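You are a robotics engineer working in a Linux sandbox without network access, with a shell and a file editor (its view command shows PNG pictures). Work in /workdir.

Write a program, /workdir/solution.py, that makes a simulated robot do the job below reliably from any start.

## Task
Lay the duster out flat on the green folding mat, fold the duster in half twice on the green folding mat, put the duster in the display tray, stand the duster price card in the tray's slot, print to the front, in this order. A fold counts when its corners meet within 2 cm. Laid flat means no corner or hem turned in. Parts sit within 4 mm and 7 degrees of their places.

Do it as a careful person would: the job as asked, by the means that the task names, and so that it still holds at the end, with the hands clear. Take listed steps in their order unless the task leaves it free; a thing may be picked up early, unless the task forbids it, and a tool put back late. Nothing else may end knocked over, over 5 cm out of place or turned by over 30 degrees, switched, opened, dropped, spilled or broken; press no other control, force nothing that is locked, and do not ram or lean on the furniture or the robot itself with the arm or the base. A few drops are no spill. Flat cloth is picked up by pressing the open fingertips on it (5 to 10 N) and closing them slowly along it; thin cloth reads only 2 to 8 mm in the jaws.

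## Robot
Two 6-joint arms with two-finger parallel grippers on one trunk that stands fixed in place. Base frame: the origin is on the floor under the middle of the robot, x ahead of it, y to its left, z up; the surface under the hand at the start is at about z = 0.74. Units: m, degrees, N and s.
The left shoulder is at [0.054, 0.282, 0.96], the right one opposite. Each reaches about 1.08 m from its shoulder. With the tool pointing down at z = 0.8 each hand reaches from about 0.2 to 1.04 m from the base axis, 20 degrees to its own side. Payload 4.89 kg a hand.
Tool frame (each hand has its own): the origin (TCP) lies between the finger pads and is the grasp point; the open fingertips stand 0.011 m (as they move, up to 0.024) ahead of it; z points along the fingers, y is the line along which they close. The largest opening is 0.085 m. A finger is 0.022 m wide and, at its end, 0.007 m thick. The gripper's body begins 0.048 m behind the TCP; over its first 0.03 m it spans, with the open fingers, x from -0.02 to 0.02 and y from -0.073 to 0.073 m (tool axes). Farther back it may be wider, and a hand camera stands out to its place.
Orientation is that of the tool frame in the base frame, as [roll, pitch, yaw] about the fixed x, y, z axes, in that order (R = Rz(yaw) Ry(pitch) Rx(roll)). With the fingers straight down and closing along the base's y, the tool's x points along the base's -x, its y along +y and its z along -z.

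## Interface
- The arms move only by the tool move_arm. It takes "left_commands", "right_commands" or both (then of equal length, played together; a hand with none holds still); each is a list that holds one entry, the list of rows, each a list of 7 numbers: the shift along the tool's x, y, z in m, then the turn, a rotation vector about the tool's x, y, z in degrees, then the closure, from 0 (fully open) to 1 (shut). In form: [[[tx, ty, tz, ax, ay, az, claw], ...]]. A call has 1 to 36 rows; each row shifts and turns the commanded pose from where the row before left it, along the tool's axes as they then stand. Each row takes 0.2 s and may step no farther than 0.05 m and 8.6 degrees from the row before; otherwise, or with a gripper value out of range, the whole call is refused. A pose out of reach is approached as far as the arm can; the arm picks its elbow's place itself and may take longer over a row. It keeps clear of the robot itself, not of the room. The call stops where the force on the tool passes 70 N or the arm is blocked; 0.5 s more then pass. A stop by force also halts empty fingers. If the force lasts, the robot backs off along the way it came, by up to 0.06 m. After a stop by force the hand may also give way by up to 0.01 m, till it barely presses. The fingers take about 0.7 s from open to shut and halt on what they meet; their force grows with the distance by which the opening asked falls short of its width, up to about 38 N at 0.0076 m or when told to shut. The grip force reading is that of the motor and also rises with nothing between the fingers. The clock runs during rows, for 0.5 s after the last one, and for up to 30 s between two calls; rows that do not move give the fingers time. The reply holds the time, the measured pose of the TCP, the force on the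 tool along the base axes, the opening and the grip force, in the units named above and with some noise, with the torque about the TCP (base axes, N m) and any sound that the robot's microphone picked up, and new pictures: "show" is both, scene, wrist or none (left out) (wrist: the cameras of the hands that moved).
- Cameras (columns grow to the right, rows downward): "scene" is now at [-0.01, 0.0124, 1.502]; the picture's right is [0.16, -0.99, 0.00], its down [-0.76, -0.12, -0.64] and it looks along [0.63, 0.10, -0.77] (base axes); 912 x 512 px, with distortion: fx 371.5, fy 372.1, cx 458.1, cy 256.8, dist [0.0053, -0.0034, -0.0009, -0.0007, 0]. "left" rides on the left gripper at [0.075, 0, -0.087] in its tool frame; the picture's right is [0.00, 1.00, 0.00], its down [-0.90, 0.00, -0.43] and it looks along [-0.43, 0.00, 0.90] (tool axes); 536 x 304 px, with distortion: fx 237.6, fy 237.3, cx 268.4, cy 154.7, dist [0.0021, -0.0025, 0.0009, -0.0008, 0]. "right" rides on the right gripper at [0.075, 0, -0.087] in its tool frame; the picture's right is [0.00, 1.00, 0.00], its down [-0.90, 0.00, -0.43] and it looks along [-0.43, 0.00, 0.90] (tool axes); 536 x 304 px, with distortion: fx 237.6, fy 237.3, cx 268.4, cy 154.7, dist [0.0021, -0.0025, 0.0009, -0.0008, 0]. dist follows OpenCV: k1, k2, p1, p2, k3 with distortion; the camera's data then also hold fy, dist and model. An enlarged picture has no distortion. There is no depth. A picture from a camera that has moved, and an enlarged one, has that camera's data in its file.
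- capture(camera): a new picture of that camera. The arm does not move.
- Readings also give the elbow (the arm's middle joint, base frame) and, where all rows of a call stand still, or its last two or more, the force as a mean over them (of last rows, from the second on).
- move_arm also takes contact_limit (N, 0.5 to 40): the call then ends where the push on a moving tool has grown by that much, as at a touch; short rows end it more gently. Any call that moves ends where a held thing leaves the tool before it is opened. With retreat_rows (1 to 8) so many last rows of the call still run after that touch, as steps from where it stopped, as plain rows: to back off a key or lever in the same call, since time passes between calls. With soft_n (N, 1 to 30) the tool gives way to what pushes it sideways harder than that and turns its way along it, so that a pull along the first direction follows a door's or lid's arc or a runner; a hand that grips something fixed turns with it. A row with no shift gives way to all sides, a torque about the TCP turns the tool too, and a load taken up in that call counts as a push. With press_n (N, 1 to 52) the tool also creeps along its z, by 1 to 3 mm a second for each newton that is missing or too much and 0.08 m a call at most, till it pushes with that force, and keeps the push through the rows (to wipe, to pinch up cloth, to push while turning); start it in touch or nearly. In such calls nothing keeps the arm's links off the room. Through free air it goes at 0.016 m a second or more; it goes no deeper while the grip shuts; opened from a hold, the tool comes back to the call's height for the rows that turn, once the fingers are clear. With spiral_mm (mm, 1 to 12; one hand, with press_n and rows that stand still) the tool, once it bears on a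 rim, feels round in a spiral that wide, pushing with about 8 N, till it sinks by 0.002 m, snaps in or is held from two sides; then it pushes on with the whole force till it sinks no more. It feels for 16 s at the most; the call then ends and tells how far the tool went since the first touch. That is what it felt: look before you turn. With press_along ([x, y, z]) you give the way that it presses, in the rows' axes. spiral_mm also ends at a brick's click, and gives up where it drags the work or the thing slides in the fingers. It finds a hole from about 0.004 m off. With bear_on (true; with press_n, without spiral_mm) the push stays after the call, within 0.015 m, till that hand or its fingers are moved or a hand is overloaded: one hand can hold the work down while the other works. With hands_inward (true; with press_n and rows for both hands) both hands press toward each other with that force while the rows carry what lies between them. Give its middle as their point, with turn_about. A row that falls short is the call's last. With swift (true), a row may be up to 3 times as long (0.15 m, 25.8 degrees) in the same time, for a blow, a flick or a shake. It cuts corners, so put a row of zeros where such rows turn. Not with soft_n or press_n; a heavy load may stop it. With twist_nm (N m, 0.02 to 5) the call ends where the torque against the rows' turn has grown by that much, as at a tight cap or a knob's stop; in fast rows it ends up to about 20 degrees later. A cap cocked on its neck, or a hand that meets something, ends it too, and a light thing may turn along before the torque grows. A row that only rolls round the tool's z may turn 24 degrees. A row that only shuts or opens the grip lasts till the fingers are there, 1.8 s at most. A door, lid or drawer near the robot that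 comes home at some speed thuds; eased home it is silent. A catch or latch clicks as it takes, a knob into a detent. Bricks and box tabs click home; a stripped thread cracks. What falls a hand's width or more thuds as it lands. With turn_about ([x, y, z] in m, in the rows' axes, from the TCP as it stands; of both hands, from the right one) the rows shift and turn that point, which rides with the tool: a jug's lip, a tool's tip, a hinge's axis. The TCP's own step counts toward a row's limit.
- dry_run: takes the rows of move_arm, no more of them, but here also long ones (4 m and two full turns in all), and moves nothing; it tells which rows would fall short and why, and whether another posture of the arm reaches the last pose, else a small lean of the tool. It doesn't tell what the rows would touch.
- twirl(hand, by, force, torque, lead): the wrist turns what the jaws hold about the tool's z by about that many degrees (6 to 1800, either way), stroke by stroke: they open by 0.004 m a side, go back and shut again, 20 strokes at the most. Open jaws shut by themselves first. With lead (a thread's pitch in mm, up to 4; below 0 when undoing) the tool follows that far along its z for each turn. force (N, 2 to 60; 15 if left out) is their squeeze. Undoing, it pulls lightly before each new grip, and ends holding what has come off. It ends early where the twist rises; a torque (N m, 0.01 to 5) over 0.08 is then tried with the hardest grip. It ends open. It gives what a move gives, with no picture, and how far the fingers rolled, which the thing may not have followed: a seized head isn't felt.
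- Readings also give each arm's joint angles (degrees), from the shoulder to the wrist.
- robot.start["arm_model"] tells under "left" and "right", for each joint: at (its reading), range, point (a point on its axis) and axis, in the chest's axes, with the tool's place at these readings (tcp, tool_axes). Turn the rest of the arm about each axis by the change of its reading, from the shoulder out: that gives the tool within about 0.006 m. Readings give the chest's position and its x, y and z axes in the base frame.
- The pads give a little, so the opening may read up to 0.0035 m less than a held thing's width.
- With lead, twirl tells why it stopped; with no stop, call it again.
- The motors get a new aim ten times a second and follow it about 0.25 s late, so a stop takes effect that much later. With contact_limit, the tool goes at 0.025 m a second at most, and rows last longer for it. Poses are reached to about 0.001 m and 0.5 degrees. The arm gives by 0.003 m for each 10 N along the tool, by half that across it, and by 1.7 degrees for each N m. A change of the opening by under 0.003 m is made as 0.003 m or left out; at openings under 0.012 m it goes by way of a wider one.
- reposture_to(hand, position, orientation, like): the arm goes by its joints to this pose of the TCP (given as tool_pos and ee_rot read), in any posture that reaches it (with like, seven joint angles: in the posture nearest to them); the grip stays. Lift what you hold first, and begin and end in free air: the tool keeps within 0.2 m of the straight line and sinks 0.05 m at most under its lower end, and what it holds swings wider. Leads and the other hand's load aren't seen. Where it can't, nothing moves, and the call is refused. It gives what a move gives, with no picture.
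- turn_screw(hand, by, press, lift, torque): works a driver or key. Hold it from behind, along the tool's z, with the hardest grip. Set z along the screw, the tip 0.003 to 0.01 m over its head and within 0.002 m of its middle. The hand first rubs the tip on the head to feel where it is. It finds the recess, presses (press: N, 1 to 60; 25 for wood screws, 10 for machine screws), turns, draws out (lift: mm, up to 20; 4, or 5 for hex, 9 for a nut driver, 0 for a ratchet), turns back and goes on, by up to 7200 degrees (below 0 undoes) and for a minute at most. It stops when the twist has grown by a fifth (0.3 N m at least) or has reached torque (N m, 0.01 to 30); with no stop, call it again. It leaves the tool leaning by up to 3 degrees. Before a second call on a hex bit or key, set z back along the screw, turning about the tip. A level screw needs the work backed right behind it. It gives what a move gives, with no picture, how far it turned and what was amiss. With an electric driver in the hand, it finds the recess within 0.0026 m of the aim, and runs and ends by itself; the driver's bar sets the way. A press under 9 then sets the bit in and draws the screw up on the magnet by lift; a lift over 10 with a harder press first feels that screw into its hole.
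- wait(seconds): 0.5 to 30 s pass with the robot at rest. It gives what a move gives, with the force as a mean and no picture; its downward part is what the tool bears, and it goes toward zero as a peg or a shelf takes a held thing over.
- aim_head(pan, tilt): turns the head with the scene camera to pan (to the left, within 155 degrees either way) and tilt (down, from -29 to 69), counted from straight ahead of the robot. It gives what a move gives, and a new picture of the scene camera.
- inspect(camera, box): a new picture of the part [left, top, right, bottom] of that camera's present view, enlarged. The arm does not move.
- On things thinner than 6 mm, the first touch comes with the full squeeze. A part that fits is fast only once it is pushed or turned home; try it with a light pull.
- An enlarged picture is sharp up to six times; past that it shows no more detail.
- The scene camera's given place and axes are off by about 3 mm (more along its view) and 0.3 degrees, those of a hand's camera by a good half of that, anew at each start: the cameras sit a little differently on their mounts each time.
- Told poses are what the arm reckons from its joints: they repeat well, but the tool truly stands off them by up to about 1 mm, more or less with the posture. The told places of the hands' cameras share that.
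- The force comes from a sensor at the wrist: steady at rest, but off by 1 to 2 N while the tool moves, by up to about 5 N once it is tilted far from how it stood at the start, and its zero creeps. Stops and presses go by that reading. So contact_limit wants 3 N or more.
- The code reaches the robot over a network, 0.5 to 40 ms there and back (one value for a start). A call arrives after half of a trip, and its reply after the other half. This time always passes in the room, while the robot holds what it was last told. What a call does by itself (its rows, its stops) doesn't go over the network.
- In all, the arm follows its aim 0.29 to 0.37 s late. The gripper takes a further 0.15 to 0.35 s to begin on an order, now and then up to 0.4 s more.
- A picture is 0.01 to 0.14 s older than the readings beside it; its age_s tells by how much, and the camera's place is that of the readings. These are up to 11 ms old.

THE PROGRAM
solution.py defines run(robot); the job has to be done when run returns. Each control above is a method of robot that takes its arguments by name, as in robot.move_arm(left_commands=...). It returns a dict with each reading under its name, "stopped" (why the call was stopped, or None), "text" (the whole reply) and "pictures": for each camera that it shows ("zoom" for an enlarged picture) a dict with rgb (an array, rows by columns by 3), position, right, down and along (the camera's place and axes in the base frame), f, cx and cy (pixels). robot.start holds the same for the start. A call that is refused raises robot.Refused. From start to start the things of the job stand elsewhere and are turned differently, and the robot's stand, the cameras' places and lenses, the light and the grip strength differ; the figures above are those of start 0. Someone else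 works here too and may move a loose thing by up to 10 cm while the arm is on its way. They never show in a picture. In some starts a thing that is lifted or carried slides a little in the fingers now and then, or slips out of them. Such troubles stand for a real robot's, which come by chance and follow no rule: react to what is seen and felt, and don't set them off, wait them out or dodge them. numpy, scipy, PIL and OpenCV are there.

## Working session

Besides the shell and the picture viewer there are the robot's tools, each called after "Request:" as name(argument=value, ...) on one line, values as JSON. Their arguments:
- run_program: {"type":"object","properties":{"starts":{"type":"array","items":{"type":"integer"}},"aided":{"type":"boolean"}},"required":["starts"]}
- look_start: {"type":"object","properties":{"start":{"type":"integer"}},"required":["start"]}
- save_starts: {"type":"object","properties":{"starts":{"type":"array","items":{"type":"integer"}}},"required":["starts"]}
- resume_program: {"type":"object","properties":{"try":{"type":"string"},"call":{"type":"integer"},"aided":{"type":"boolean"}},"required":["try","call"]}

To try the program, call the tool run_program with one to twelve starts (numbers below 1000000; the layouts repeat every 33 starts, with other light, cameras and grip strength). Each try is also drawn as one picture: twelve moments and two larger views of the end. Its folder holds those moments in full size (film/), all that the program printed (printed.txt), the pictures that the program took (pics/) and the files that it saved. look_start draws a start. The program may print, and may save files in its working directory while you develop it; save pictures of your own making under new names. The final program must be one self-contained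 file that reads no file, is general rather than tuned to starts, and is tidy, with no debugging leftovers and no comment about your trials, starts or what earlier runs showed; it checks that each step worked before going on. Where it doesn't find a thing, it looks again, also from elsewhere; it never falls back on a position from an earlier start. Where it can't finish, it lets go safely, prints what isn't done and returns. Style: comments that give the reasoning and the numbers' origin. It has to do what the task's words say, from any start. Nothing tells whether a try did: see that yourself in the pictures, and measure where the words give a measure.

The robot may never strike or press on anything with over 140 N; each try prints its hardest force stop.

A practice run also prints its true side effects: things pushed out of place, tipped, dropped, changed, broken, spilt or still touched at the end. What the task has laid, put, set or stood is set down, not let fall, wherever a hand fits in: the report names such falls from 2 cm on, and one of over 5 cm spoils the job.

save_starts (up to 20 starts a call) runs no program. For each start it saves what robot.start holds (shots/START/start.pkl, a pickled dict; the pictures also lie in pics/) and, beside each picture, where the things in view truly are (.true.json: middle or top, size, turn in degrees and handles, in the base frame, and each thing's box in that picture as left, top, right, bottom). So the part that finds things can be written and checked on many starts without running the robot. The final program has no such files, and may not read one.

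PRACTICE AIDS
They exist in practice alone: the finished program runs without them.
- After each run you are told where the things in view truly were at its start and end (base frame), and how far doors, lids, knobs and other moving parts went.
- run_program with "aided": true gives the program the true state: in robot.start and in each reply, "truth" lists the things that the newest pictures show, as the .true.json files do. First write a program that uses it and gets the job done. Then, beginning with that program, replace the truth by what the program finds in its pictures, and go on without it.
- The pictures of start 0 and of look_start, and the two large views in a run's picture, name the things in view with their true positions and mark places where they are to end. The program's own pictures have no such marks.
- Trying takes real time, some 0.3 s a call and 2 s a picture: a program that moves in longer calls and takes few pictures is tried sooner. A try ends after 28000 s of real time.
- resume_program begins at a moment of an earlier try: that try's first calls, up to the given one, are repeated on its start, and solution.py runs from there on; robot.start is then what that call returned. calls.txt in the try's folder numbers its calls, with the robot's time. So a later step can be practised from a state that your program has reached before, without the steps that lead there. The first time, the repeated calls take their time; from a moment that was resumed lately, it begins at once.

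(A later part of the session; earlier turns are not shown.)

```bash
cd /workdir; cat dev/d1.py dev/d2.py dev/d3.py
```

```text
import builtins,time
np.set_printoptions(precision=3,suppress=True,linewidth=200)
def print(*a):
    with open('log.txt','a') as f: builtins.print(*a,file=f)
KEY=[0.6879,0.6194,0.5483,0.5367,0.615,0.6611,0.6908,0.507,0.503,0.5389,0.5223,0.6351]
def variant(robot): return int(np.argmin(abs(np.array(KEY)-robot.start['left_tool_pos'][0])))
def truth(rep):
    t=rep['truth']
    if isinstance(t,dict): t=t['things']
    return {x['name']:x for x in t}
def pix(pic,P):
    d=np.array(P,float)-pic['position']; z=d@pic['along']
    return np.stack([pic['cx']+pic['f']*(d@pic['right'])/z,pic['cy']+pic.get('fy',pic['f'])*(d@pic['down'])/z],-1)
class Stop(Exception): pass
class Dev(Arms):
    def __init__(s,robot):
        Arms.__init__(s,robot); s.scene=robot.start['pictures']['scene']; s.T=truth(robot.start)
        m=s.T['green folding mat']; s.o=np.array(m['top']); s.eu=toward(m['yaw']); s.ev=toward(m['yaw']+90); s.M=np.array([s.eu,s.ev,UP]).T
    def W(s,u,v,z=0.): return s.o+s.M@np.array([u,v,z])
    def U(s,p): return (np.array(p)-s.o)@s.M
    def F(s,p,z=0.): return np.array([p[0],p[1],s.o[2]+z])
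    def snap(s,tag='',p=None,size=0.66):
        p=s.o if p is None else np.array(p)
        u,v=pix(s.scene,p); a=s.scene['f']*size/2/((p-s.scene['position'])@s.scene['along'])
        z=s.robot.inspect(camera='scene',box=[int(u-a),int(v-a*0.56),int(u+a),int(v+a*0.56)])
        d=truth(z)['duster']; s.d=d; s.oc=np.array(d['own_corners']); o=s.U(s.oc)
        print(tag,'open',d['lies_open'],'top',round(d['top_z']-0.742,3),*(o*1000).round().astype(int),(np.linalg.norm(o-np.roll(o,1,0),axis=1)*1000).round().astype(int))
    def park(s): s.move({'left':[Pose(np.array([0.55,0.5,1.0]),s.pose('left').heading*0)],'right':[Pose(np.array([0.5,-0.35,1.0]),0)]},step=0.048)
    def head(s,h,p,a,end=None):
        t=s.twist(h,Pose(p,a)); t2=t if end is None else t+wrap(s.twist(h,Pose(p,end))-t)
        return a if max(abs(t),abs(t2))<135 else wrap(a+180)
    def take(s,P,heads,op=0.065,F=5,tilt=0,end=None):
        todo=list(P); P=dict(P); out={}
        for k in range(3):
            for h in todo:
                out[h]=s.reach(h,s.F(P[h],0.002),s.head(h,P[h],heads[h],end and end[h]),toward(heads[h])*tilt,op,square=True)
                if out[h] is None: raise Stop('reach')
            up=lambda h,z:out[h]._replace(at=out[h].at+z*UP)
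            s.move({h:[up(h,0.08 if k==0 else 0.03),up(h,0.025),up(h,0.008),up(h,0)] for h in todo},opening=op)
            st=s.grip(todo,[op]*4+list(np.linspace(op,0,9)[1:])+[0]*4,press_n=F)
            for j in range(2):
                if st or max(s.width(h) for h in todo)>0.007: st=s.grip(todo,[0]*6,press_n=F)
            s.move({h:[s.raised(h,0.02)] for h in todo})
            print('take',k,[s.width(h) for h in HANDS])
            todo=[h for h in todo if not s.holds(h)]
            if not todo: return {h:out[h].heading for h in P}
            op=max(op,0.075)
            for h in todo: P[h]=P[h]+toward(heads[h])*0.003
        raise Stop('grip')
    def carry(s,pts,heads,leans=None,step=0.035,**kw):
        ways={h:[s.reach(h,q[h],heads[h],leans[h] if leans else np.zeros(3)) for q in pts] for h in HANDS}
        if any(p is None for w in ways.values() for p in w): raise Stop('carry reach')
        s.move(ways,step=step,carrying=True,**kw)
        if not all(s.holds(h) for h in HANDS): raise Stop('slip')
    def tauten(s,T,most):
        for i in range(14):
            f=s.pull(); d=s.tips('right')-s.tips('left'); L=np.linalg.norm(d)
            if f>T-0.4 or L>most: break
            e=0.007 if f<0.7 else 0.003
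            s.move({h:[s.pose(h)._replace(at=s.at(h)+SIDE[h]*unit(d)*e/2)] for h in HANDS},rest=2,carrying=True)
        print(' taut',i,round(L,3),round(f,1))
        return L
    def wipe(s,P,Q,heads,F=4):
        a={};b={}
        for h in P:
            hd=s.head(h,P[h],heads[h]); far=max(P[h],Q[h],key=lambda p:np.linalg.norm(level(p-s.base[h])))
            r=s.reach(h,s.F(far),hd)
            if r is None: raise Stop('wipe reach')
            a[h]=on_tips(s.F(P[h],0.003),hd,r.lean); b[h]=on_tips(s.F(Q[h],0.003),hd,r.lean)
        s.move({h:[a[h]._replace(at=a[h].at+z*UP) for z in(0.06,0.02,0.006,0)] for h in P},opening=0)
        n=int(max(np.linalg.norm(level(Q[h]-P[h])) for h in P)/0.005)+1
        rows={}
        for h in P:
            d=s.tool(h).T@(b[h].at-a[h].at)
            rows[h]=[[*(d*0.005),0,0,0,1]]*5+[[*(d/n),0,0,0,1]]*n+[[*(d*0.005),0,0,0,1]]*2
        s.send(rows,press_n=F)
        s.move({h:[s.raised(h,0.07)] for h in P})
    def pair(s,c,w,n=None):
        n=s.eu if n is None else n
        return {h:c+SIDE[h]*n*w/2 for h in HANDS}
    def lay(s,d=0.016,T=3,du=0.025,vend=0.135,roll=0,relax=0,drop=0.0):
        oc=np.array(s.T['duster']['own_corners']); yaw=bearing(s.eu)
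        heads={'left':5+yaw,'right':192+yaw}
        got=s.take({h:oc[i]+d*toward(heads[h]) for h,i in(('left',3),('right',2))},heads,end={h:bearing(-s.ev-SIDE[h]*s.eu) for h in HANDS})
        end={h:bearing(-s.ev-SIDE[h]*s.eu)+got[h]-heads[h] for h in HANDS}
        at=lambda v,z,w:s.pair(s.W(du,v,z),w)
        s.carry([{h:s.tips(h)+0.08*UP for h in HANDS}],got)
        s.carry([at(-0.05,0.36,0.25),at(-0.28,0.36,0.265)],end,step=0.04)
        w=s.tauten(T,0.32)
        s.carry([at(-0.28,0.06,w),at(-0.15,0.03,w)],end,step=0.04)
        s.carry([at(vend-0.03,0.025+drop,w),at(vend,0.002+drop,w-relax)],end,{h:s.ev*roll for h in HANDS},step=0.03)
        s.grip(HANDS,[0.05]*3)
        s.move({h:[s.raised(h,0.08)] for h in HANDS})
    def fold(s,O,w,heads,leans,v0,free,T=2,xd=0.24,hd=0.15,inset=0.016,top=0.006):
        at=lambda v,z:s.pair(O+v*s.ev+z*UP,w)
        c=(s.tips('left')+s.tips('right'))/2; e=np.cross(UP,unit(level(s.tips('right')-s.tips('left'))))
        now={h:s.pose(h) for h in HANDS}
        s.carry([{h:s.F(s.tips(h)+e*x,z) for h in HANDS} for x,z in((0.04,0.12),(0.08,0.25),(0.07,0.345))],{h:now[h].heading for h in HANDS},{h:now[h].lean for h in HANDS})
        s.carry([at(v0,0.345)],heads,leans)
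        w=s.tauten(T,w+0.04)
        s.carry([at(v0,0.10),at(v0+0.12,0.08),at(xd-0.06,0.11),at(xd,hd)] if v0<-0.08 else [at(v0,0.31),at(0.02,0.285),at(0.09,0.245),at(0.17,0.19),at(xd,hd)],heads,leans,step=0.03)
        s.snap('hang'); dst=free(w)
        Q={h:s.F(dst[h])+(s.ev-SIDE[h]*s.eu)*inset/2**.5 for h in HANDS}
        pt=lambda x,z:{h:Q[h]+s.ev*x+z*UP for h in HANDS}
        s.carry([pt(0.14,0.125),pt(0.045,0.04)],heads,leans,step=0.025,show='wrist')
        s.carry([pt(0.012,top+0.008),pt(0,top)],heads,leans,step=0.015)
        s.grip(HANDS,[0.04]*2); s.move({h:[s.raised(h,0.1)] for h in HANDS})
def spin(v,deg): return Rotation.from_euler('z',deg,degrees=True).apply(v)
class Dev2(Dev):
    def slide(s,paths,heads,F=4,z=0.003,opening=0,pace=0.006):
        a={}
        for h in paths:
            hd=s.head(h,paths[h][0],heads[h]); far=max(paths[h],key=lambda p:np.linalg.norm(level(p-s.base[h])))
            r=s.reach(h,s.F(far),hd)
            if r is None: raise Stop('wipe reach')
            a[h]=on_tips(s.F(paths[h][0],z),hd,r.lean,opening)
        s.move({h:[a[h]._replace(at=a[h].at+z*UP) for z in(0.06,0.02,0.006,0)] for h in a},opening=opening)
        cum={h:np.r_[0,np.cumsum(np.linalg.norm(np.diff(np.array(paths[h])[:,:2],axis=0),axis=1))] for h in a}
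        n=min(29,int(max(c[-1] for c in cum.values())/pace)+1); rows={}; c=1-opening/JAW
        for h in a:
            P=np.array(paths[h]); t=np.linspace(0,len(P)-1,n+1); Q=np.stack([np.interp(t,range(len(P)),P[:,i]) for i in(0,1)]+[0*t],1)
            D=np.diff(Q,axis=0)@s.tool(h); e=unit(D[0]+1e-6)*0.0002
            rows[h]=[[*e,0,0,0,c]]*(5 if F else 0)+[[*d,0,0,0,c] for d in D]+[[*e,0,0,0,c]]*2
        st=s.send(rows,**(dict(press_n=F) if F else {}))
        if st: print('SLIDE',st[:80])
        s.move({h:[s.raised(h,0.07)] for h in a})
    def taut2(s,T,most):
        for i in range(10):
            f=s.pull(); d=s.tips('right')-s.tips('left'); L=np.linalg.norm(d)
            if abs(f-T)<0.8 or (f<T and L>most): break
            e=0.006 if f<0.5 else 0.003 if f<T else -min(0.01,0.002+(f-T)*0.001)
            s.move({h:[s.pose(h)._replace(at=s.at(h)+SIDE[h]*unit(d)*e/2)] for h in HANDS},rest=2,carrying=True)
        print(' taut',i,round(L,3),round(f,1))
        return L
    def flat(s):
        eu,ev=s.eu,s.ev; s.lay(roll=30); s.snap('laid'); back=0.045
        inw={h:bearing(ev-SIDE[h]*eu) for h in HANDS}
        oc=s.oc; P={h:oc[i]+(ev*0.03-SIDE[h]*eu*0.02) for h,i in(('left',0),('right',1))}
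        s.wipe(P,{h:P[h]-ev*back+SIDE[h]*eu*0.004 for h in HANDS},inw); s.snap('back')
        oc=s.oc; P={h:oc[i]-(ev+SIDE[h]*eu)*0.009 for h,i in(('left',3),('right',2))}
        s.wipe(P,{h:P[h]+ev*(back-0.02)+SIDE[h]*eu*0.008 for h in HANDS},{h:bearing(-ev-SIDE[h]*eu) for h in HANDS}); s.park(); s.snap('ears')
    def flip(s,src,dst,yaw=45,rel='plain',z=0.006,tilt=0,vee=0,short=0.03,d=0.019,T=1.5,back=0):
        src={h:s.F(src[h]) for h in HANDS}; dst={h:s.F(dst[h]) for h in HANDS}
        n=unit(src['right']-src['left']); e=np.cross(UP,n); hd={h:bearing(e-SIDE[h]*n) for h in HANDS}
        got=s.take({h:src[h]+toward(hd[h])*d for h in HANDS},hd,tilt=max(tilt,vee*1.4),end={h:hd[h]+SIDE[h]*yaw for h in HANDS})
        n2=unit(dst['right']-dst['left']); e2=np.cross(UP,n2); c0=s.F((s.tips('left')+s.tips('right'))/2); w=np.linalg.norm(s.tips('left')-s.tips('right'))
        c1=(dst['left']+dst['right'])/2-e2*short; D=np.linalg.norm(c1-c0); l0={h:s.pose(h).lean for h in HANDS}
        l1={h:-SIDE[h]*n2*vee-e2*back for h in HANDS}
        def way(list_,w):
            ways={h:[] for h in HANDS}
            for x,zz,k in list_:
                c=c0+(c1-c0)*x/D+zz*UP; P=s.pair(c,w-0.02*yaw/90*k*(not s.tt),unit(n+(n2-n)*k))
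                for h in HANDS: ways[h].append(s.reach(h,P[h],got[h]+k*(SIDE[h]*yaw+wrap(bearing(n2)-bearing(n))),l0[h]+(l1[h]-l0[h])*k))
            if any(p is None for w in ways.values() for p in w): raise Stop('carry reach')
            return ways
        s.tt=False
        s.move(way([(0.015,0.045,0),(0.075,0.10,0.5),(0.15,0.11,1)],w),step=0.025,carrying=True)
        w=s.taut2(T,w+0.015); s.tt=True
        if not all(s.holds(h) for h in HANDS): raise Stop('slip')
        s.move(way([(D-0.07,z+0.045,1),(D-0.025,z+0.01,1),(D,z,1)],w),step=0.02,carrying=True,rest=1)
        s.snap('land'); print('hands',*[(s.U(s.tips(h))*1000).round() for h in HANDS],[s.width(h) for h in HANDS])
        s.grip(HANDS,[0.04]*3)
        if rel=='sweep': s.move({h:[s.pose(h)._replace(at=s.at(h)+e2*0.06)] for h in HANDS},step=0.012)
        s.move({h:[s.raised(h,0.1)] for h in HANDS}); s.park()
    def gaps(s,*pairs): print('GAPS',*[(s.U(s.oc[a])*1000-s.U(s.oc[b])*1000).round().astype(int) for a,b in pairs],'spread',np.max(np.linalg.norm(s.oc[:,None]-s.oc,axis=2)).round(3))
    def hull(s,dirn): cs=np.array(s.d['corners']); return cs[np.argmax(cs@dirn)]
class Dev3(Dev2):
    def take(s,P,heads,op=0.065,F=5,tilt=0,end=None,again=None):
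        todo=list(P); P=dict(P); out={}
        for k in range(3):
            for h in todo:
                out[h]=s.reach(h,s.F(P[h],0.002),s.head(h,P[h],heads[h],end and end[h]),toward(heads[h])*tilt,op,square=True)
                if out[h] is None: raise Stop('reach')
            up=lambda h,z:out[h]._replace(at=out[h].at+z*UP)
            s.move({h:[up(h,0.08 if k==0 else 0.03),up(h,0.025),up(h,0.008),up(h,0)] for h in todo},opening=op)
            st=s.grip(todo,[op]*4+list(np.linspace(op,0,9)[1:])+[0]*4,press_n=F)
            for j in range(2):
                if st or max(s.width(h) for h in todo)>0.009: st=s.grip(todo,[0]*6,press_n=F)
            s.move({h:[s.raised(h,0.012)] for h in todo})
            print('take',k,[s.width(h) for h in HANDS])
            todo=[h for h in todo if not s.holds(h)]
            if not todo: return {h:out[h].heading for h in P}
            op=max(op,0.075)
            for h in todo: P[h]=P[h]+toward(heads[h])*0.012
        raise Stop('grip')
    def flat(s,du=0.0):
        eu,ev=s.eu,s.ev; s.lay(roll=30,du=du); s.oc=s.true(); back=0.045
        inw={h:bearing(ev-SIDE[h]*eu) for h in HANDS}
        oc=s.oc; P={h:oc[i]+(ev*0.03-SIDE[h]*eu*0.02) for h,i in(('left',0),('right',1))}
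        s.wipe(P,{h:P[h]-ev*back+SIDE[h]*eu*0.004 for h in HANDS},inw); s.oc=s.true()
        oc=s.oc; P={h:oc[i]-(ev+SIDE[h]*eu)*0.009 for h,i in(('left',3),('right',2))}
        s.wipe(P,{h:P[h]+ev*(back-0.02)+SIDE[h]*eu*0.008 for h in HANDS},{h:bearing(-ev-SIDE[h]*eu) for h in HANDS}); s.park(); s.snap('ears')
    def true(s):
        s.snap('.'); return s.oc
    def flip(s,src,dst,z=0.006,vee=0,short=0.06,d=0.019,T=1.2,drag=None,side=0,back=0,tilt=0):
        src={h:s.F(src[h]) for h in HANDS}; D0=dst() 
        n=unit(src['right']-src['left']); e=np.cross(UP,n); sg=np.sign(e@(D0['left']-src['left'])); e=e*sg; hd={h:bearing(e-SIDE[h]*n) for h in HANDS}
        got=s.take({h:src[h]+toward(hd[h])*d for h in HANDS},hd,tilt=max(tilt,vee*1.4))
        c0=s.F((s.tips('left')+s.tips('right'))/2); w=np.linalg.norm(s.tips('left')-s.tips('right'))
        def way(cs,w,nn,lean):
            ways={h:[s.reach(h,s.pair(c,w,nn)[h],got[h]+wrap(bearing(nn)-bearing(n)),lean[h]) for c in cs] for h in HANDS}
            if any(p is None for w in ways.values() for p in w): raise Stop('carry reach')
            return ways
        l0={h:-SIDE[h]*n*vee for h in HANDS}
        if drag is None: s.move(way([c0+e*x+zz*UP for x,zz in((0.025,0.04),(0.075,0.09),(0.12,0.10))],w,n,l0),step=0.025,carrying=True)
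        else:
            n1=s.ev; s.move(way([c0+0.05*UP,(c0+drag)/2+0.04*UP],w,n,l0),step=0.025,carrying=True)
            w=s.taut2(T,w+0.015); s.move(way([drag],w,n1,l0),step=0.02,carrying=True); s.snap('hang')
        w=s.taut2(T,w+0.015); dst={h:s.F(p) for h,p in dst().items()}
        n2=unit(dst['right']-dst['left']); e2=np.cross(UP,n2)*sg; c1=(dst['left']+dst['right'])/2-e2*short+n2*side
        if not all(s.holds(h) for h in HANDS): raise Stop('slip')
        s.move(way([c1-e2*x+(z+zz)*UP for x,zz in((0.115,0.095),(0.07,0.045),(0.025,0.01),(0,0))],w,n2,{h:-SIDE[h]*n2*vee-e2*back for h in HANDS}),step=0.02,carrying=True,rest=1)
        print('hands',*[(s.U(s.tips(h))*1000).round() for h in HANDS],[s.width(h) for h in HANDS])
        s.grip(HANDS,[0.04]*3)
        s.move({h:[s.raised(h,0.1)] for h in HANDS}); s.park()
    def nudge(s,P,G,heads,F,vee=0,n=None):
        a={}
        for h in P:
            hd=s.head(h,P[h],heads[h]); far=max(P[h],P[h]+G[h],key=lambda p:np.linalg.norm(level(p-s.base[h])))
            r=s.reach(h,s.F(far),hd,-SIDE[h]*n*vee if vee else np.zeros(3))
            if r is None: raise Stop('wipe reach')
            a[h]=on_tips(s.F(P[h],0.006),hd,r.lean)
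        s.move({h:[a[h]._replace(at=a[h].at+z*UP) for z in(0.06,0.02,0.006,0)] for h in P},opening=0)
        k=int(max(np.linalg.norm(level(G[h])) for h in P)/0.005)+2; rows={}
        for h in P:
            d=s.tool(h).T@level(G[h]); e=unit(d+1e-6)*0.0002
            rows[h]=[[*e,0,0,0,1]]*5+[[*(d/k),0,0,0,1]]*k+[[*e,0,0,0,1]]*2
        s.send(rows,press_n=F); s.move({h:[s.raised(h,0.07)] for h in P}); s.park()
```

```bash
cd /workdir; cat dev/d5.py dev/d6.py dev/e16.py; cat dev/s5.py dev/s6.py dev/util.py dev/last.py; ls runs
```

```text
class Dev5(Dev3):
    def pinch1(s,h,P,head,tilt,op=0.08,F=8,again=None):
        for k in range(3):
            out=s.reach(h,s.F(P,0.002),s.head(h,P,head),toward(head)*tilt,op,square=True)
            if out is None: raise Stop('reach')
            up=lambda z:out._replace(at=out.at+z*UP)
            if not s.move({h:[up(0.08 if k==0 else 0.03),up(0.025),up(0.008),up(0)]},opening=op): raise Stop('approach')
            t=s.now['t']; st=s.grip([h],[op]*4+list(np.linspace(op,0,9)[1:])+[0]*4,press_n=F)
            for j in range(2):
                if st or s.width(h)>0.012: st=s.grip([h],[0]*6,press_n=F)
            s.move({h:[s.raised(h,0.01)]}); print('pinch',h,k,s.width(h),round(s.now['t']-t,1))
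            if s.holds(h): return out.heading
            P=P+toward(head)*0.01
        raise Stop('grip')
    def tip_to(s,h,head,lean):
        s.move({h:[s.reach(h,s.F(s.tips(h),0.012),head,lean)]},carrying=True)
    def over(s,got,n,e,dst,leans,z=0.006,short=0.06,T=1.2,drag=None,side=0,back=0,sweep=0,zs=None,op=0.04):
        sg=np.sign(np.cross(UP,n)@e); c0=s.F((s.tips('left')+s.tips('right'))/2); w=np.linalg.norm(level(s.tips('left')-s.tips('right')))
        n=unit(level(s.tips('right')-s.tips('left')))
        def way(cs,w,nn,lean):
            ways={h:[s.reach(h,s.pair(c,w,nn)[h],got[h]+wrap(bearing(nn)-bearing(n)),lean[h]) for c in cs] for h in HANDS}
            if any(p is None for w in ways.values() for p in w): raise Stop('carry reach')
            return ways
        if drag is None: s.move(way([c0+e*x+zz*UP for x,zz in((0.03,0.04),(0.08,0.085),(0.12,0.095))],w,n,leans),step=0.025,carrying=True)
        else:
            s.move(way([c0+0.05*UP,(c0+drag)/2+0.04*UP],w,n,leans),step=0.025,carrying=True)
            w=s.taut2(T,w+0.015); s.move(way([drag],w,s.ev,leans),step=0.02,carrying=True)
        s.snap('hang')
        w=s.taut2(T,w+0.015); dst={h:s.F(p) for h,p in dst().items()}
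        n2=unit(dst['right']-dst['left']); e2=np.cross(UP,n2)*sg; c1=dst['left']+n2*(w/2+side)-e2*short if side else (dst['left']+dst['right'])/2-e2*short
        if not all(s.holds(h) for h in HANDS): raise Stop('slip')
        s.move(way([c1-e2*x+(z+zz)*UP for x,zz in((0.095,0.075),(0.06,0.035),(0.025,0.008),(0,0))],w,n2,{h:leans[h]-e2*back for h in HANDS}),step=0.02,carrying=True,rest=1)
        print('hands',*[(s.U(s.tips(h))*1000).round() for h in HANDS],[s.width(h) for h in HANDS])
        s.grip(HANDS,[op]*3)
        if sweep:
            P={h:s.pose(h) for h in HANDS}; T={h:s.F(s.tips(h),zs or z) for h in HANDS}
            ways={h:[s.reach(h,T[h]+e2*x,P[h].heading,P[h].lean,op) for x in(0.005,sweep)] for h in HANDS}
            if any(p is None for w in ways.values() for p in w): raise Stop('sweep reach')
            s.move(ways,step=0.012)
        s.move({h:[s.raised(h,0.1)] for h in HANDS}); s.park()
    def fold1(s,F=4,**kw):
        oc=s.oc; n=unit(level(oc[2]-oc[1])); e=np.cross(UP,n); hd={h:bearing(e-SIDE[h]*n) for h in HANDS}
        got=s.take({'left':oc[1]+toward(hd['left'])*0.019,'right':oc[2]+toward(hd['right'])*0.019},hd,op=0.075,F=7,tilt=-6)
        s.over(got,n,e,lambda:{'left':s.oc[0],'right':s.oc[3]},{h:np.zeros(3) for h in HANDS},drag=s.W(0.22,-0.005,0.17),**kw); s.snap('fold1'); s.gaps((1,0),(2,3))
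        for it in range(3):
            oc=s.oc; top={'left':oc[1],'right':oc[2]}; low={'left':oc[0],'right':oc[3]}; n=unit(level(oc[3]-oc[0])); e=np.cross(UP,n)
            if max(np.linalg.norm(top[h]-low[h]) for h in HANDS)<0.009: break
            G={h:level(low[h]-top[h]) for h in HANDS}; P={}
            for h in HANDS:
                if G[h]@e<-0.008: P[h]=top[h]-e*0.10-SIDE[h]*n*0.02; G[h]=G[h]-e*0.01
                else: P[h]=top[h]-(e+SIDE[h]*n)*0.014
            s.nudge(P,G,{h:bearing(-e-SIDE[h]*n) for h in HANDS},F); s.snap('nudged'); s.gaps((1,0),(2,3))
    def spread(s): return np.max(np.linalg.norm(s.oc[:,None]-s.oc,axis=2))
    def to_tray(s,n,e,d=0.022):
        eu=s.eu; oc=s.oc; a=oc.mean(0); b=s.hull(-n-e); m=unit(level(b-a)); f=np.cross(UP,m); hd={h:bearing(f-SIDE[h]*m) for h in HANDS}; le={h:-SIDE[h]*eu*12 for h in HANDS}
        a=s.hull(-n+e)
        got={'left':s.pinch1('left',a+toward(hd['left'])*d,hd['left'],-6,op=0.085)}; s.tip_to('left',got['left'],le['left']*1.5)
        got['right']=s.pinch1('right',b+toward(hd['right'])*d,hd['right'],4,op=0.085)
        w=np.linalg.norm(s.tips('left')-s.tips('right')); c=s.U((s.tips('left')+s.tips('right'))/2); got={h:got[h]+wrap(bearing(eu)-bearing(m)) for h in HANDS}
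        at=lambda u,v,z:s.pair(s.W(u,v,z),w)
        s.carry([at(c[0],c[1]+0.03,0.08),at(c[0],c[1]+0.08,0.16),at(c[0],c[1]+0.1,0.22),at(0.339,0.025,0.22)],got,le,step=0.025); w=s.taut2(1,w+0.01); s.snap('lifted',s.W(0.3,0))
        s.carry([at(0.339,0.025,0.15),at(0.339,-0.02,0.11),at(0.339,-0.08,0.045),at(0.339,-0.121,0.012)],got,le,step=0.02)
        s.grip(HANDS,[0.035]*3); s.move({h:[s.raised(h,0.12)] for h in HANDS}); s.park(); s.snap('tray',s.W(0.3,0)); s.gaps((1,0),(2,0),(3,0))
def pose_of(at,tool):
    lean=unit(level(tool[:,2]))*np.degrees(np.arccos(np.clip(-tool[2,2],-1,1)))
    upright=Rotation.from_rotvec(np.radians(np.cross(lean,UP))).inv().apply(tool[:,0])
    return Pose(at,bearing(-upright),lean)
def frame(z,x):
    z=unit(z); x=unit(x-(x@z)*z); return np.array([x,np.cross(z,x),z]).T
def by_tips(tip,tool): return pose_of(tip-0.024*tool[:,2],tool)
class Dev6(Dev5):
    def mid(s,op=0.06,F=7,d=0.013,u0=0.0,vc=-0.02,T=2,roll=0):
        eu,ev=s.eu,s.ev; oc=s.oc; a=(oc[0]+oc[3])/2; b=(oc[1]+oc[2])/2; n=unit(level(b-a)); hd={h:bearing(-SIDE[h]*n) for h in HANDS}
        end={h:bearing(-SIDE[h]*ev) for h in HANDS}
        got=s.take({'left':a+n*d,'right':b-n*d},hd,op=op,F=F,end=end); w=np.linalg.norm(s.tips('left')-s.tips('right')); c=s.F((a+b)/2)
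        s.carry([s.pair(c+0.185*UP,w,n)],got,step=0.025); w=s.taut2(T,w+0.02); turn=wrap(bearing(ev)-bearing(n)); c1=s.W(u0,vc)
        ways={h:[s.reach(h,s.pair(c+(c1-c)*t+0.185*UP,w,spin(n,turn*t))[h],got[h]+turn*t) for t in np.linspace(0,1,7)[1:]] for h in HANDS}
        s.move(ways,step=0.025,carrying=True,rest=3); s.snap('hang1'); got={h:got[h]+turn for h in HANDS}; w=s.taut2(T,w+0.01)
        at=lambda u,z:s.pair(s.W(u,vc,z),w,ev)
        s.carry([at(u0+0.01,0.155),at(u0+0.05,0.115),at(0.11,0.06),at(0.155,0.022),at(0.178,0.008)],got,{h:-eu*roll for h in HANDS},step=0.02)
        s.grip(HANDS,[0.04]*3); s.move({h:[s.raised(h,0.1)] for h in HANDS}); s.park(); s.snap('fold1')
        oc=s.oc; s.ix={}
        for h,pr in(('left',(0,3)),('right',(1,2))): s.ix[h]=pr
        s.gaps((0,3),(1,2))
    def align(s,F=4,tol=0.008):
        # after a +90 turn the old back half (2,3) faces -u and ends on top... decided by height below
        for it in range(3):
            oc=s.oc; top={'left':oc[0],'right':oc[1]}; low={'left':oc[3],'right':oc[2]}; n=unit(level(low['right']-low['left'])); e=np.cross(UP,n)
            if s.swap: top,low=low,top
            if max(np.linalg.norm(top[h]-low[h]) for h in HANDS)<tol: break
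            G={h:level(low[h]-top[h]) for h in HANDS}; P={}
            for h in HANDS:
                if G[h]@e<-0.008: P[h]=top[h]-e*0.09-SIDE[h]*n*0.02
                else: P[h]=top[h]-(e+SIDE[h]*n)*0.016
            s.nudge(P,G,{h:bearing(-e-SIDE[h]*n) for h in HANDS},F); s.snap('nudged'); s.gaps((0,3),(1,2))
    def face(s,h,tip,z,x,op):
        R=frame(z,x); p=by_tips(tip-0.004*UP,R); back=-level(R[:,2])
        s.move({h:[p._replace(at=p.at+back*0.05+0.08*UP),p._replace(at=p.at+back*0.04),p._replace(at=p.at+back*0.012)]},opening=op)
        s.move({h:[p]},step=0.004,contact_limit=5)
        s.move({h:[s.raised(h,0.004)]},opening=0,count=4,rest=3)
        print('face',h,s.width(h),(s.U(s.tips(h))*1000).round(),round(s.stretch(h,p),3),s.force(h)); return R
def go(s,k):
    eu,ev=s.eu,s.ev; over=[0.02,0.028][k//2%2]; lean=[88,70][k//4%2]; m=[dict(),dict(op=0.075,roll=-25),dict(op=0.05,d=0.02,roll=20)][k%3]
    print(k,'over',over,'lean',lean,m)
    s.flat(); s.mid(**m); s.swap=True; s.align()
    oc=s.oc; n=unit(level(oc[1]+oc[2]-oc[0]-oc[3])); e=np.cross(UP,n); a=(oc[0]+oc[3])/2; b=(oc[1]+oc[2])/2
    apex=max((c-a)@-e for c in np.array(s.d['corners'])); print('apex',round(apex,3)); apex=0.152
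    P={'left':a-e*(apex-0.014)+n*0.06,'right':b-e*(apex-0.014)-n*0.04}; EDGE=-0.21
    a2=s.W(0.025,EDGE-over); tf=lambda p:a2+spin(level(p-a),wrap(bearing(ev)-bearing(n)))
    s.nudge(P,{h:level(tf(P[h])-P[h]) for h in HANDS},{h:bearing(-SIDE[h]*ev) for h in HANDS},8); s.snap('shifted'); s.gaps((0,3),(1,2))
    oc=s.oc; ua=s.U((oc[0]+oc[3])/2)[0]; sl,cl=np.sin(np.radians(lean)),np.cos(np.radians(lean))
    s.move({'left':[on_tips(s.W(ua,-0.27,0.15),bearing(eu),ev*45)],'right':[on_tips(s.W(0.22,-0.26,0.15),bearing(eu+ev),unit(ev-eu)*45)]})
    R={'left':s.face('left',s.W(ua+0.013,EDGE-0.003-0.007*cl),ev*sl-UP*cl,-eu,0.04),
       'right':s.face('right',s.W(ua+0.135,EDGE-0.010-0.007*cl),unit(ev-eu)*sl-UP*cl,-eu-ev,0.045)}
    s.snap('gripped')
    if not all(s.holds(h) for h in HANDS): raise Stop('face')
    T={h:s.tips(h) for h in HANDS}; b=s.U((oc[1]+oc[2])/2); g=over-0.003
    D=b[1]-g+0.004-s.U(T['left'])[1]; du=b[0]-ua
    def way(L): return {h:[by_tips(s.F(T[h],z)+ev*x+eu*du*x/D,Rotation.from_rotvec(-eu*np.radians(p)).as_matrix()@R[h]) for x,z,p in L] for h in HANDS}
    s.move(way([(0.004,0.025,10),(0.035,0.06,35),(0.08,0.10,60),(0.14,0.115,lean-5)]),step=0.02,carrying=True); s.snap('hang'); print('pull',s.pull(),[s.width(h) for h in HANDS])
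    W=way([(D-0.08,0.065,lean+5),(D-0.03,0.03,lean+12),(D,0.018,lean+15)]); print([round(s.stretch(h,W[h][-1]),3) for h in HANDS])
    s.move(W,step=0.015,carrying=True,rest=1); print('hands',*[(s.U(s.tips(h))*1000).round() for h in HANDS],[s.width(h) for h in HANDS]); s.snap('land')
    s.grip(HANDS,[0.03]*3); s.move({h:[s.raised(h,0.1)] for h in HANDS}); s.park(); s.snap('fold2'); s.gaps((2,1),(3,1),(0,1))
    if s.spread()>0.05: return
    oc=s.oc; sg=[-1,1][k%2]; a=s.hull(-eu+sg*ev); b=s.hull(eu+sg*ev); hd={h:bearing(-sg*ev-SIDE[h]*eu) for h in HANDS}; le={h:-SIDE[h]*eu*12 for h in HANDS}
    got={'left':s.pinch1('left',a+toward(hd['left'])*0.024,hd['left'],-15,op=0.085,F=10)}; s.tip_to('left',got['left'],le['left']*1.5); s.snap('.L')
    p=s.pose('left'); s.move({'left':[p._replace(at=p.at+eu*0.012)]},carrying=True)
    got['right']=s.pinch1('right',b+toward(hd['right'])*0.024,hd['right'],0,op=0.085,F=10); s.snap('.R')
    w=np.linalg.norm(s.tips('left')-s.tips('right')); c=s.U((s.tips('left')+s.tips('right'))/2)
    at=lambda u,v,z:s.pair(s.W(u,v,z),w); v0=-0.055
    s.carry([at(c[0],c[1]-sg*0.03,0.08),at(c[0],c[1]-sg*0.08,0.16),at(c[0],c[1]-sg*0.1,0.22),at(0.339,v0-sg*0.08,0.22)],got,le,step=0.025); w=s.taut2(1,w+0.015); s.snap('lifted',s.W(0.3,0))
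    s.carry([at(0.339,v0-sg*0.08,0.15),at(0.339,v0-sg*0.035,0.11),at(0.339,v0+sg*0.025,0.045),at(0.339,v0+sg*0.066,0.012)],got,le,step=0.02)
    s.grip(HANDS,[0.035]*3); s.move({h:[s.raised(h,0.12)] for h in HANDS}); s.park(); s.snap('tray',s.W(0.3,0)); s.gaps((2,1),(3,1),(0,1))
def run(robot):
    s=Dev6(robot); t=time.time(); k=variant(robot)
    if k<1:
        for u,v,z,hd in((0.339,0.0,0.2,90),(0.339,0.06,0.14,90),(0.339,0.06,0.14,180),(0.29,0.12,0.2,90),(0.2,-0.19,0.12,90)):
            s.move({'right':[on_tips(s.W(u,v,z),bearing(s.eu)+hd)]},show='wrist',opening=0.085,rest=2)
    try: go(s,k)
    except Stop as e: print('STOPPED',e)
    print('t',s.now['t'],'real',round(time.time()-t))
from last import *
# usage: s5.py run cols half res cu cv tags...   tag = name or name:k (k-th occurrence, -1 last); run may be 019:0,1,2
import re
n=sys.argv[1].split(':'); cols,half,res,cu,cv=int(sys.argv[2]),*map(float,sys.argv[3:7]); tags=sys.argv[7:]
ims=[];nm=[]
for k,d in enumerate(runs(n[0])):
    if len(n)>1 and str(k) not in n[1].split(','): continue
    z=zooms(d); T=[l.split()[0] for l in logf(d).splitlines() if re.match(r'\S+ open ',l)]
    o,yaw=matof(d); a=np.radians(yaw); o=np.array(o)+cu*np.array([np.cos(a),np.sin(a),0])+cv*np.array([-np.sin(a),np.cos(a),0])
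    for t in tags:
        t,j=(t.split(':')+['0'])[:2]; I=[i for i,x in enumerate(T) if x==t]
        try: ims.append(ortho(load(z[I[int(j)]]),o,yaw,half=half,res=res)[...,::-1])
        except IndexError: ims.append(np.zeros((10,10,3),np.uint8))
        nm.append(f'{k} {t}')
mont(ims,cols,'/workdir/view/a.png',nm)
from last import *
import re
for d in runs(sys.argv[1]):
    L=logf(d).splitlines(); print(L[0])
    print('  ',re.sub(r'\[ ','[',re.sub(' +',' ',' | '.join(l.replace('GAPS','').split('spread')[0] if l.startswith('GAPS') else l.split()[0]+' '+l.split()[4] if ' open ' in l else l[:60] for l in L[1:] if not l.startswith(('.',' taut','ears','hang','take 0'))))))
import json,cv2,numpy as np,glob,os
def load(f):
    p=json.load(open(f[:-4]+'.json'))
    p={k:(np.array(v) if isinstance(v,list) else v) for k,v in p.items()}
    p['rgb']=cv2.imread(f)[...,::-1].copy(); return p
def pix(pic,P):
    d=np.array(P,float)-pic['position']; z=d@pic['along']
    return np.stack([pic['cx']+pic['f']*(d@pic['right'])/z,pic['cy']+pic.get('fy',pic['f'])*(d@pic['down'])/z],-1)
def ortho(pic,o,yaw,half=0.25,res=0.001,z=0.001):
    a=np.radians(yaw); n=int(2*half/res); g=(np.arange(n)+.5)*res-half
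    u,v=np.meshgrid(g,-g)
    P=np.stack([o[0]+u*np.cos(a)-v*np.sin(a),o[1]+u*np.sin(a)+v*np.cos(a),u*0+o[2]+z],-1)
    m=pix(pic,P).astype(np.float32)
    return cv2.remap(pic['rgb'],m[...,0],m[...,1],cv2.INTER_LINEAR)
import sys; sys.path.insert(0,'/workdir/dev')
from util import *
from mont import mont
def runs(n=None):
    ds=sorted(glob.glob('/workdir/runs/*_*')); n=n or os.path.basename(ds[-1])[:3]
    return sorted([d for d in ds if os.path.basename(d).startswith(f'{int(n):03d}_')],key=lambda d:int(''.join(c for c in d.split('start')[-1].split('_')[0] if c.isdigit())))
def matof(d):
    s=int(d.split('start')[-1].split('_')[0])%33
    for t in json.load(open(f'/workdir/shots/{s}/pics/000_scene.true.json'))['things']:
        if t['name']=='green folding mat': return t['top'],t['yaw']
def zooms(d): return sorted(glob.glob(d+'/pics/*_zoom.png'))
def logf(d):
    f=glob.glob(d+'/**/log.txt',recursive=True); return open(f[0]).read() if f else ''
003_start1
004_start1
005_start1
006_start1
007_start1
008_start0
008_start1
008_start2
010_start132
010_start165
010_start198
010_start231
010_start264
010_start297
010_start33
010_start330
010_start363
010_start396
010_start66
010_start99
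011_start132
011_start165
011_start198
011_start231
011_start264
011_start297
011_start33
011_start330
011_start363
011_start396
011_start66
011_start99
012_start132
012_start165
012_start198
012_start231
012_start264
012_start297
012_start33
012_start330
012_start363
012_start396
012_start66
012_start99
013_start132
013_start165
013_start198
013_start231
013_start264
013_start297
013_start33
013_start330
013_start363
013_start396
013_start66
013_start99
014_start132
014_start165
014_start198
014_start231
014_start264
014_start297
014_start33
014_start330
014_start363
014_start396
014_start66
014_start99
015_start132
015_start165
015_start198
015_start231
015_start264
015_start33
015_start66
015_start99
016_start132
016_start165
016_start198
016_start231
016_start264
016_start297
016_start33
016_start330
016_start363
016_start396
016_start66
016_start99
017_start33
017_start66
017_start99
018_start132
018_start165
018_start198
018_start231
018_start264
018_start297
018_start33
018_start330
018_start363
018_start396
018_start66
018_start99
019_start132
019_start165
019_start198
019_start231
019_start264
019_start297
019_start33
019_start330
019_start363
019_start396
019_start66
019_start99
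020_start66
021_start66
022_start132
022_start165
022_start198
022_start231
022_start264
022_start297
022_start33
022_start330
022_start363
022_start396
022_start66
022_start99
```

Request:
run_program(starts=[33,66,99,132,165,198,231,264], aided=true)

```text
start 33: the program ran to its end; ended at 162 s after 62 calls; force stops 0; side effects: none; picture: runs/023_start33/film.png
truly, at the start (base frame, m): duster middle [0.859, 0.192, 0.759], its own corners [[0.842, 0.275, 0.743], [0.771, 0.186, 0.743], [0.803, 0.039, 0.743], [0.993, 0.248, 0.743]], 41% lying open; green folding mat top [0.776, 0.206, 0.742], turned -135.0 degrees; tray top [0.497, 0.005, 0.744], turned -135.0 degrees; duster price card middle [0.64, -0.088, 0.782], turned -139.0 degrees; card stand middle [0.641, -0.089, 0.752], turned -139.0 degrees; travel bottle middle [0.893, 0.493, 0.793], turned -163.0 degrees; display tray middle [0.502, 0.001, 0.765], turned -135.0 degrees; price ticket middle [0.981, 0.447, 0.808], turned -135.0 degrees; travel bottle middle [0.936, 0.556, 0.793], turned -150.0 degrees
truly, at the end (base frame, m): duster middle [0.661, 0.162, 0.745], its own corners [[0.618, 0.309, 0.743], [0.822, 0.074, 0.744], [0.811, 0.101, 0.751], [0.597, 0.325, 0.74]], 50% lying open; green folding mat top [0.776, 0.206, 0.742], turned -135.0 degrees; duster price card middle [0.64, -0.088, 0.782], turned -139.0 degrees; display tray middle [0.502, 0.001, 0.765], turned -135.0 degrees; travel bottle middle [0.893, 0.493, 0.793], turned -163.0 degrees; card stand middle [0.641, -0.089, 0.752], turned -139.0 degrees; travel bottle middle [0.936, 0.556, 0.793], turned -150.0 degrees

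start 66: the program ran to its end; ended at 182 s after 64 calls; force stops 0; side effects: none; picture: runs/023_start66/film.png
truly, at the start (base frame, m): duster middle [0.859, 0.192, 0.759], its own corners [[0.842, 0.275, 0.743], [0.771, 0.186, 0.743], [0.803, 0.039, 0.743], [0.993, 0.248, 0.743]], 41% lying open; green folding mat top [0.776, 0.206, 0.742], turned -135.0 degrees; tray top [0.497, 0.005, 0.744], turned -135.0 degrees; duster price card middle [0.64, -0.088, 0.782], turned -139.0 degrees; card stand middle [0.641, -0.089, 0.752], turned -139.0 degrees; display tray middle [0.502, 0.001, 0.765], turned -135.0 degrees; travel bottle middle [0.893, 0.493, 0.793], turned -163.0 degrees; price ticket middle [0.981, 0.447, 0.808], turned -135.0 degrees
truly, at the end (base frame, m): duster middle [0.645, 0.156, 0.748], its own corners [[0.6, 0.289, 0.743], [0.798, 0.056, 0.747], [0.796, 0.099, 0.748], [0.563, 0.305, 0.736]], 47% lying open; green folding mat top [0.776, 0.206, 0.742], turned -135.0 degrees; tray top [0.497, 0.005, 0.744], turned -135.0 degrees; duster price card middle [0.64, -0.088, 0.782], turned -139.0 degrees; display tray middle [0.502, 0.001, 0.765], turned -135.0 degrees; travel bottle middle [0.893, 0.493, 0.793], turned -163.0 degrees; card stand middle [0.641, -0.089, 0.752], turned -139.0 degrees

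start 99: the program ran to its end; ended at 133 s after 53 calls; force stops 0; side effects: none; picture: runs/023_start99/film.png
truly, at the start (base frame, m): duster middle [0.859, 0.192, 0.759], its own corners [[0.842, 0.275, 0.743], [0.771, 0.186, 0.743], [0.803, 0.039, 0.743], [0.993, 0.248, 0.743]], 41% lying open; green folding mat top [0.776, 0.206, 0.742], turned -135.0 degrees; tray top [0.497, 0.005, 0.744], turned -135.0 degrees; duster price card middle [0.64, -0.088, 0.782], turned -139.0 degrees; card stand middle [0.641, -0.089, 0.752], turned -139.0 degrees; display tray middle [0.502, 0.001, 0.765], turned -135.0 degrees
truly, at the end (base frame, m): duster middle [0.66, 0.166, 0.744], its own corners [[0.619, 0.309, 0.743], [0.825, 0.076, 0.747], [0.812, 0.114, 0.751], [0.59, 0.335, 0.732]], 51% lying open; green folding mat top [0.776, 0.206, 0.742], turned -135.0 degrees; tray top [0.497, 0.005, 0.744], turned -135.0 degrees; duster price card middle [0.63, -0.098, 0.782], turned -140.0 degrees; display tray middle [0.502, 0.001, 0.765], turned -135.0 degrees; travel bottle middle [0.893, 0.493, 0.793], turned -163.0 degrees; card stand middle [0.632, -0.097, 0.752], turned -139.0 degrees; travel bottle middle [0.936, 0.556, 0.793], turned -150.0 degrees; price ticket middle [0.981, 0.447, 0.808], turned -135.0 degrees

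start 132: the program ran to its end; ended at 122 s after 50 calls; force stops 0; side effects: none; picture: runs/023_start132/film.png
truly, at the start (base frame, m): duster middle [0.859, 0.192, 0.759], its own corners [[0.842, 0.275, 0.743], [0.771, 0.186, 0.743], [0.803, 0.039, 0.743], [0.993, 0.248, 0.743]], 41% lying open; green folding mat top [0.776, 0.206, 0.742], turned -135.0 degrees; tray top [0.497, 0.005, 0.744], turned -135.0 degrees; duster price card middle [0.64, -0.088, 0.782], turned -139.0 degrees; card stand middle [0.641, -0.089, 0.752], turned -139.0 degrees; display tray middle [0.502, 0.001, 0.765], turned -135.0 degrees
truly, at the end (base frame, m): duster middle [0.659, 0.168, 0.744], its own corners [[0.616, 0.309, 0.743], [0.821, 0.075, 0.746], [0.808, 0.112, 0.751], [0.592, 0.338, 0.73]], 51% lying open; green folding mat top [0.776, 0.206, 0.742], turned -135.0 degrees; tray top [0.497, 0.005, 0.744], turned -135.0 degrees; duster price card middle [0.64, -0.088, 0.782], turned -139.0 degrees; display tray middle [0.502, 0.001, 0.765], turned -135.0 degrees; travel bottle middle [0.893, 0.493, 0.793], turned -163.0 degrees; card stand middle [0.641, -0.089, 0.752], turned -139.0 degrees; travel bottle middle [0.936, 0.556, 0.793], turned -150.0 degrees

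start 165: the program ran to its end; ended at 139 s after 56 calls; force stops 0; side effects: none; picture: runs/023_start165/film.png
truly, at the start (base frame, m): duster middle [0.859, 0.192, 0.759], its own corners [[0.842, 0.275, 0.743], [0.771, 0.186, 0.743], [0.803, 0.039, 0.743], [0.993, 0.248, 0.743]], 41% lying open; green folding mat top [0.776, 0.206, 0.742], turned -135.0 degrees; tray top [0.497, 0.005, 0.744], turned -135.0 degrees; duster price card middle [0.64, -0.088, 0.782], turned -139.0 degrees; card stand middle [0.641, -0.089, 0.752], turned -139.0 degrees; display tray middle [0.502, 0.001, 0.765], turned -135.0 degrees; travel bottle middle [0.893, 0.493, 0.793], turned -163.0 degrees; price ticket middle [0.981, 0.447, 0.808], turned -135.0 degrees; travel bottle middle [0.936, 0.556, 0.793], turned -150.0 degrees
truly, at the end (base frame, m): duster middle [0.652, 0.151, 0.746], its own corners [[0.596, 0.287, 0.743], [0.808, 0.061, 0.746], [0.807, 0.094, 0.747], [0.596, 0.307, 0.744]], 47% lying open; green folding mat top [0.776, 0.206, 0.742], turned -135.0 degrees; duster price card middle [0.64, -0.088, 0.782], turned -139.0 degrees; display tray middle [0.502, 0.001, 0.765], turned -135.0 degrees; travel bottle middle [0.893, 0.493, 0.793], turned -163.0 degrees; card stand middle [0.641, -0.089, 0.752], turned -139.0 degrees

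start 198: the program ran to its end; ended at 141 s after 63 calls; force stops 0; side effects: none; picture: runs/023_start198/film.png
truly, at the start (base frame, m): duster middle [0.859, 0.192, 0.759], its own corners [[0.842, 0.275, 0.743], [0.771, 0.186, 0.743], [0.803, 0.039, 0.743], [0.993, 0.248, 0.743]], 41% lying open; green folding mat top [0.776, 0.206, 0.742], turned -135.0 degrees; tray top [0.497, 0.005, 0.744], turned -135.0 degrees; duster price card middle [0.64, -0.088, 0.782], turned -139.0 degrees; card stand middle [0.641, -0.089, 0.752], turned -139.0 degrees; display tray middle [0.502, 0.001, 0.765], turned -135.0 degrees; travel bottle middle [0.893, 0.493, 0.793], turned -163.0 degrees; price ticket middle [0.981, 0.447, 0.808], turned -135.0 degrees; travel bottle middle [0.936, 0.556, 0.793], turned -150.0 degrees
truly, at the end (base frame, m): duster middle [0.662, 0.163, 0.744], its own corners [[0.619, 0.309, 0.743], [0.824, 0.074, 0.746], [0.813, 0.107, 0.754], [0.597, 0.326, 0.74]], 50% lying open; green folding mat top [0.776, 0.206, 0.742], turned -135.0 degrees; duster price card middle [0.631, -0.099, 0.782], turned -139.0 degrees; display tray middle [0.502, 0.001, 0.765], turned -135.0 degrees; travel bottle middle [0.893, 0.493, 0.793], turned -163.0 degrees; card stand middle [0.632, -0.097, 0.752], turned -139.0 degrees; travel bottle middle [0.936, 0.556, 0.793], turned -150.0 degrees; price ticket middle [0.981, 0.447, 0.808], turned -135.0 degrees

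start 231: the program ran to its end; ended at 124 s after 51 calls; force stops 0; side effects: du duster is still touched; picture: runs/023_start231/film.png
truly, at the start (base frame, m): duster middle [0.859, 0.192, 0.759], its own corners [[0.842, 0.275, 0.743], [0.771, 0.186, 0.743], [0.803, 0.039, 0.743], [0.993, 0.248, 0.743]], 41% lying open; green folding mat top [0.776, 0.206, 0.742], turned -135.0 degrees; tray top [0.497, 0.005, 0.744], turned -135.0 degrees; duster price card middle [0.64, -0.088, 0.782], turned -139.0 degrees; travel bottle middle [0.893, 0.493, 0.793], turned -163.0 degrees; card stand middle [0.641, -0.089, 0.752], turned -139.0 degrees; price ticket middle [0.981, 0.447, 0.808], turned -135.0 degrees; travel bottle middle [0.936, 0.556, 0.793], turned -150.0 degrees; display tray middle [0.502, 0.001, 0.765], turned -135.0 degrees; price ticket middle [1.042, 0.508, 0.808], turned -135.0 degrees; travel bottle middle [0.999, 0.599, 0.793], turned -95.0 degrees
truly, at the end (base frame, m): duster middle [0.653, 0.172, 0.745], its own corners [[0.617, 0.311, 0.743], [0.817, 0.078, 0.745], [0.803, 0.133, 0.751], [0.589, 0.333, 0.744]], 51% lying open; green folding mat top [0.776, 0.206, 0.742], turned -135.0 degrees; duster price card middle [0.64, -0.088, 0.782], turned -139.0 degrees; display tray middle [0.502, 0.001, 0.765], turned -135.0 degrees; travel bottle middle [0.893, 0.493, 0.793], turned -163.0 degrees; card stand middle [0.641, -0.089, 0.752], turned -139.0 degrees; travel bottle middle [0.936, 0.556, 0.793], turned -150.0 degrees; price ticket middle [0.981, 0.447, 0.808], turned -135.0 degrees

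start 264: the program ran to its end; ended at 157 s after 63 calls; force stops 0; side effects: none; picture: runs/023_start264/film.png
truly, at the start (base frame, m): duster middle [0.859, 0.192, 0.759], its own corners [[0.842, 0.275, 0.743], [0.771, 0.186, 0.743], [0.803, 0.039, 0.743], [0.993, 0.248, 0.743]], 41% lying open; green folding mat top [0.776, 0.206, 0.742], turned -135.0 degrees; tray top [0.497, 0.005, 0.744], turned -135.0 degrees; duster price card middle [0.64, -0.088, 0.782], turned -139.0 degrees; card stand middle [0.641, -0.089, 0.752], turned -139.0 degrees; display tray middle [0.502, 0.001, 0.765], turned -135.0 degrees
truly, at the end (base frame, m): duster middle [0.639, 0.154, 0.747], its own corners [[0.607, 0.293, 0.743], [0.793, 0.05, 0.747], [0.788, 0.095, 0.749], [0.561, 0.311, 0.73]], 48% lying open; green folding mat top [0.776, 0.206, 0.742], turned -135.0 degrees; tray top [0.497, 0.005, 0.744], turned -135.0 degrees; duster price card middle [0.64, -0.088, 0.782], turned -139.0 degrees; display tray middle [0.502, 0.001, 0.765], turned -135.0 degrees; travel bottle middle [0.893, 0.493, 0.793], turned -163.0 degrees; card stand middle [0.641, -0.089, 0.752], turned -139.0 degrees
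```

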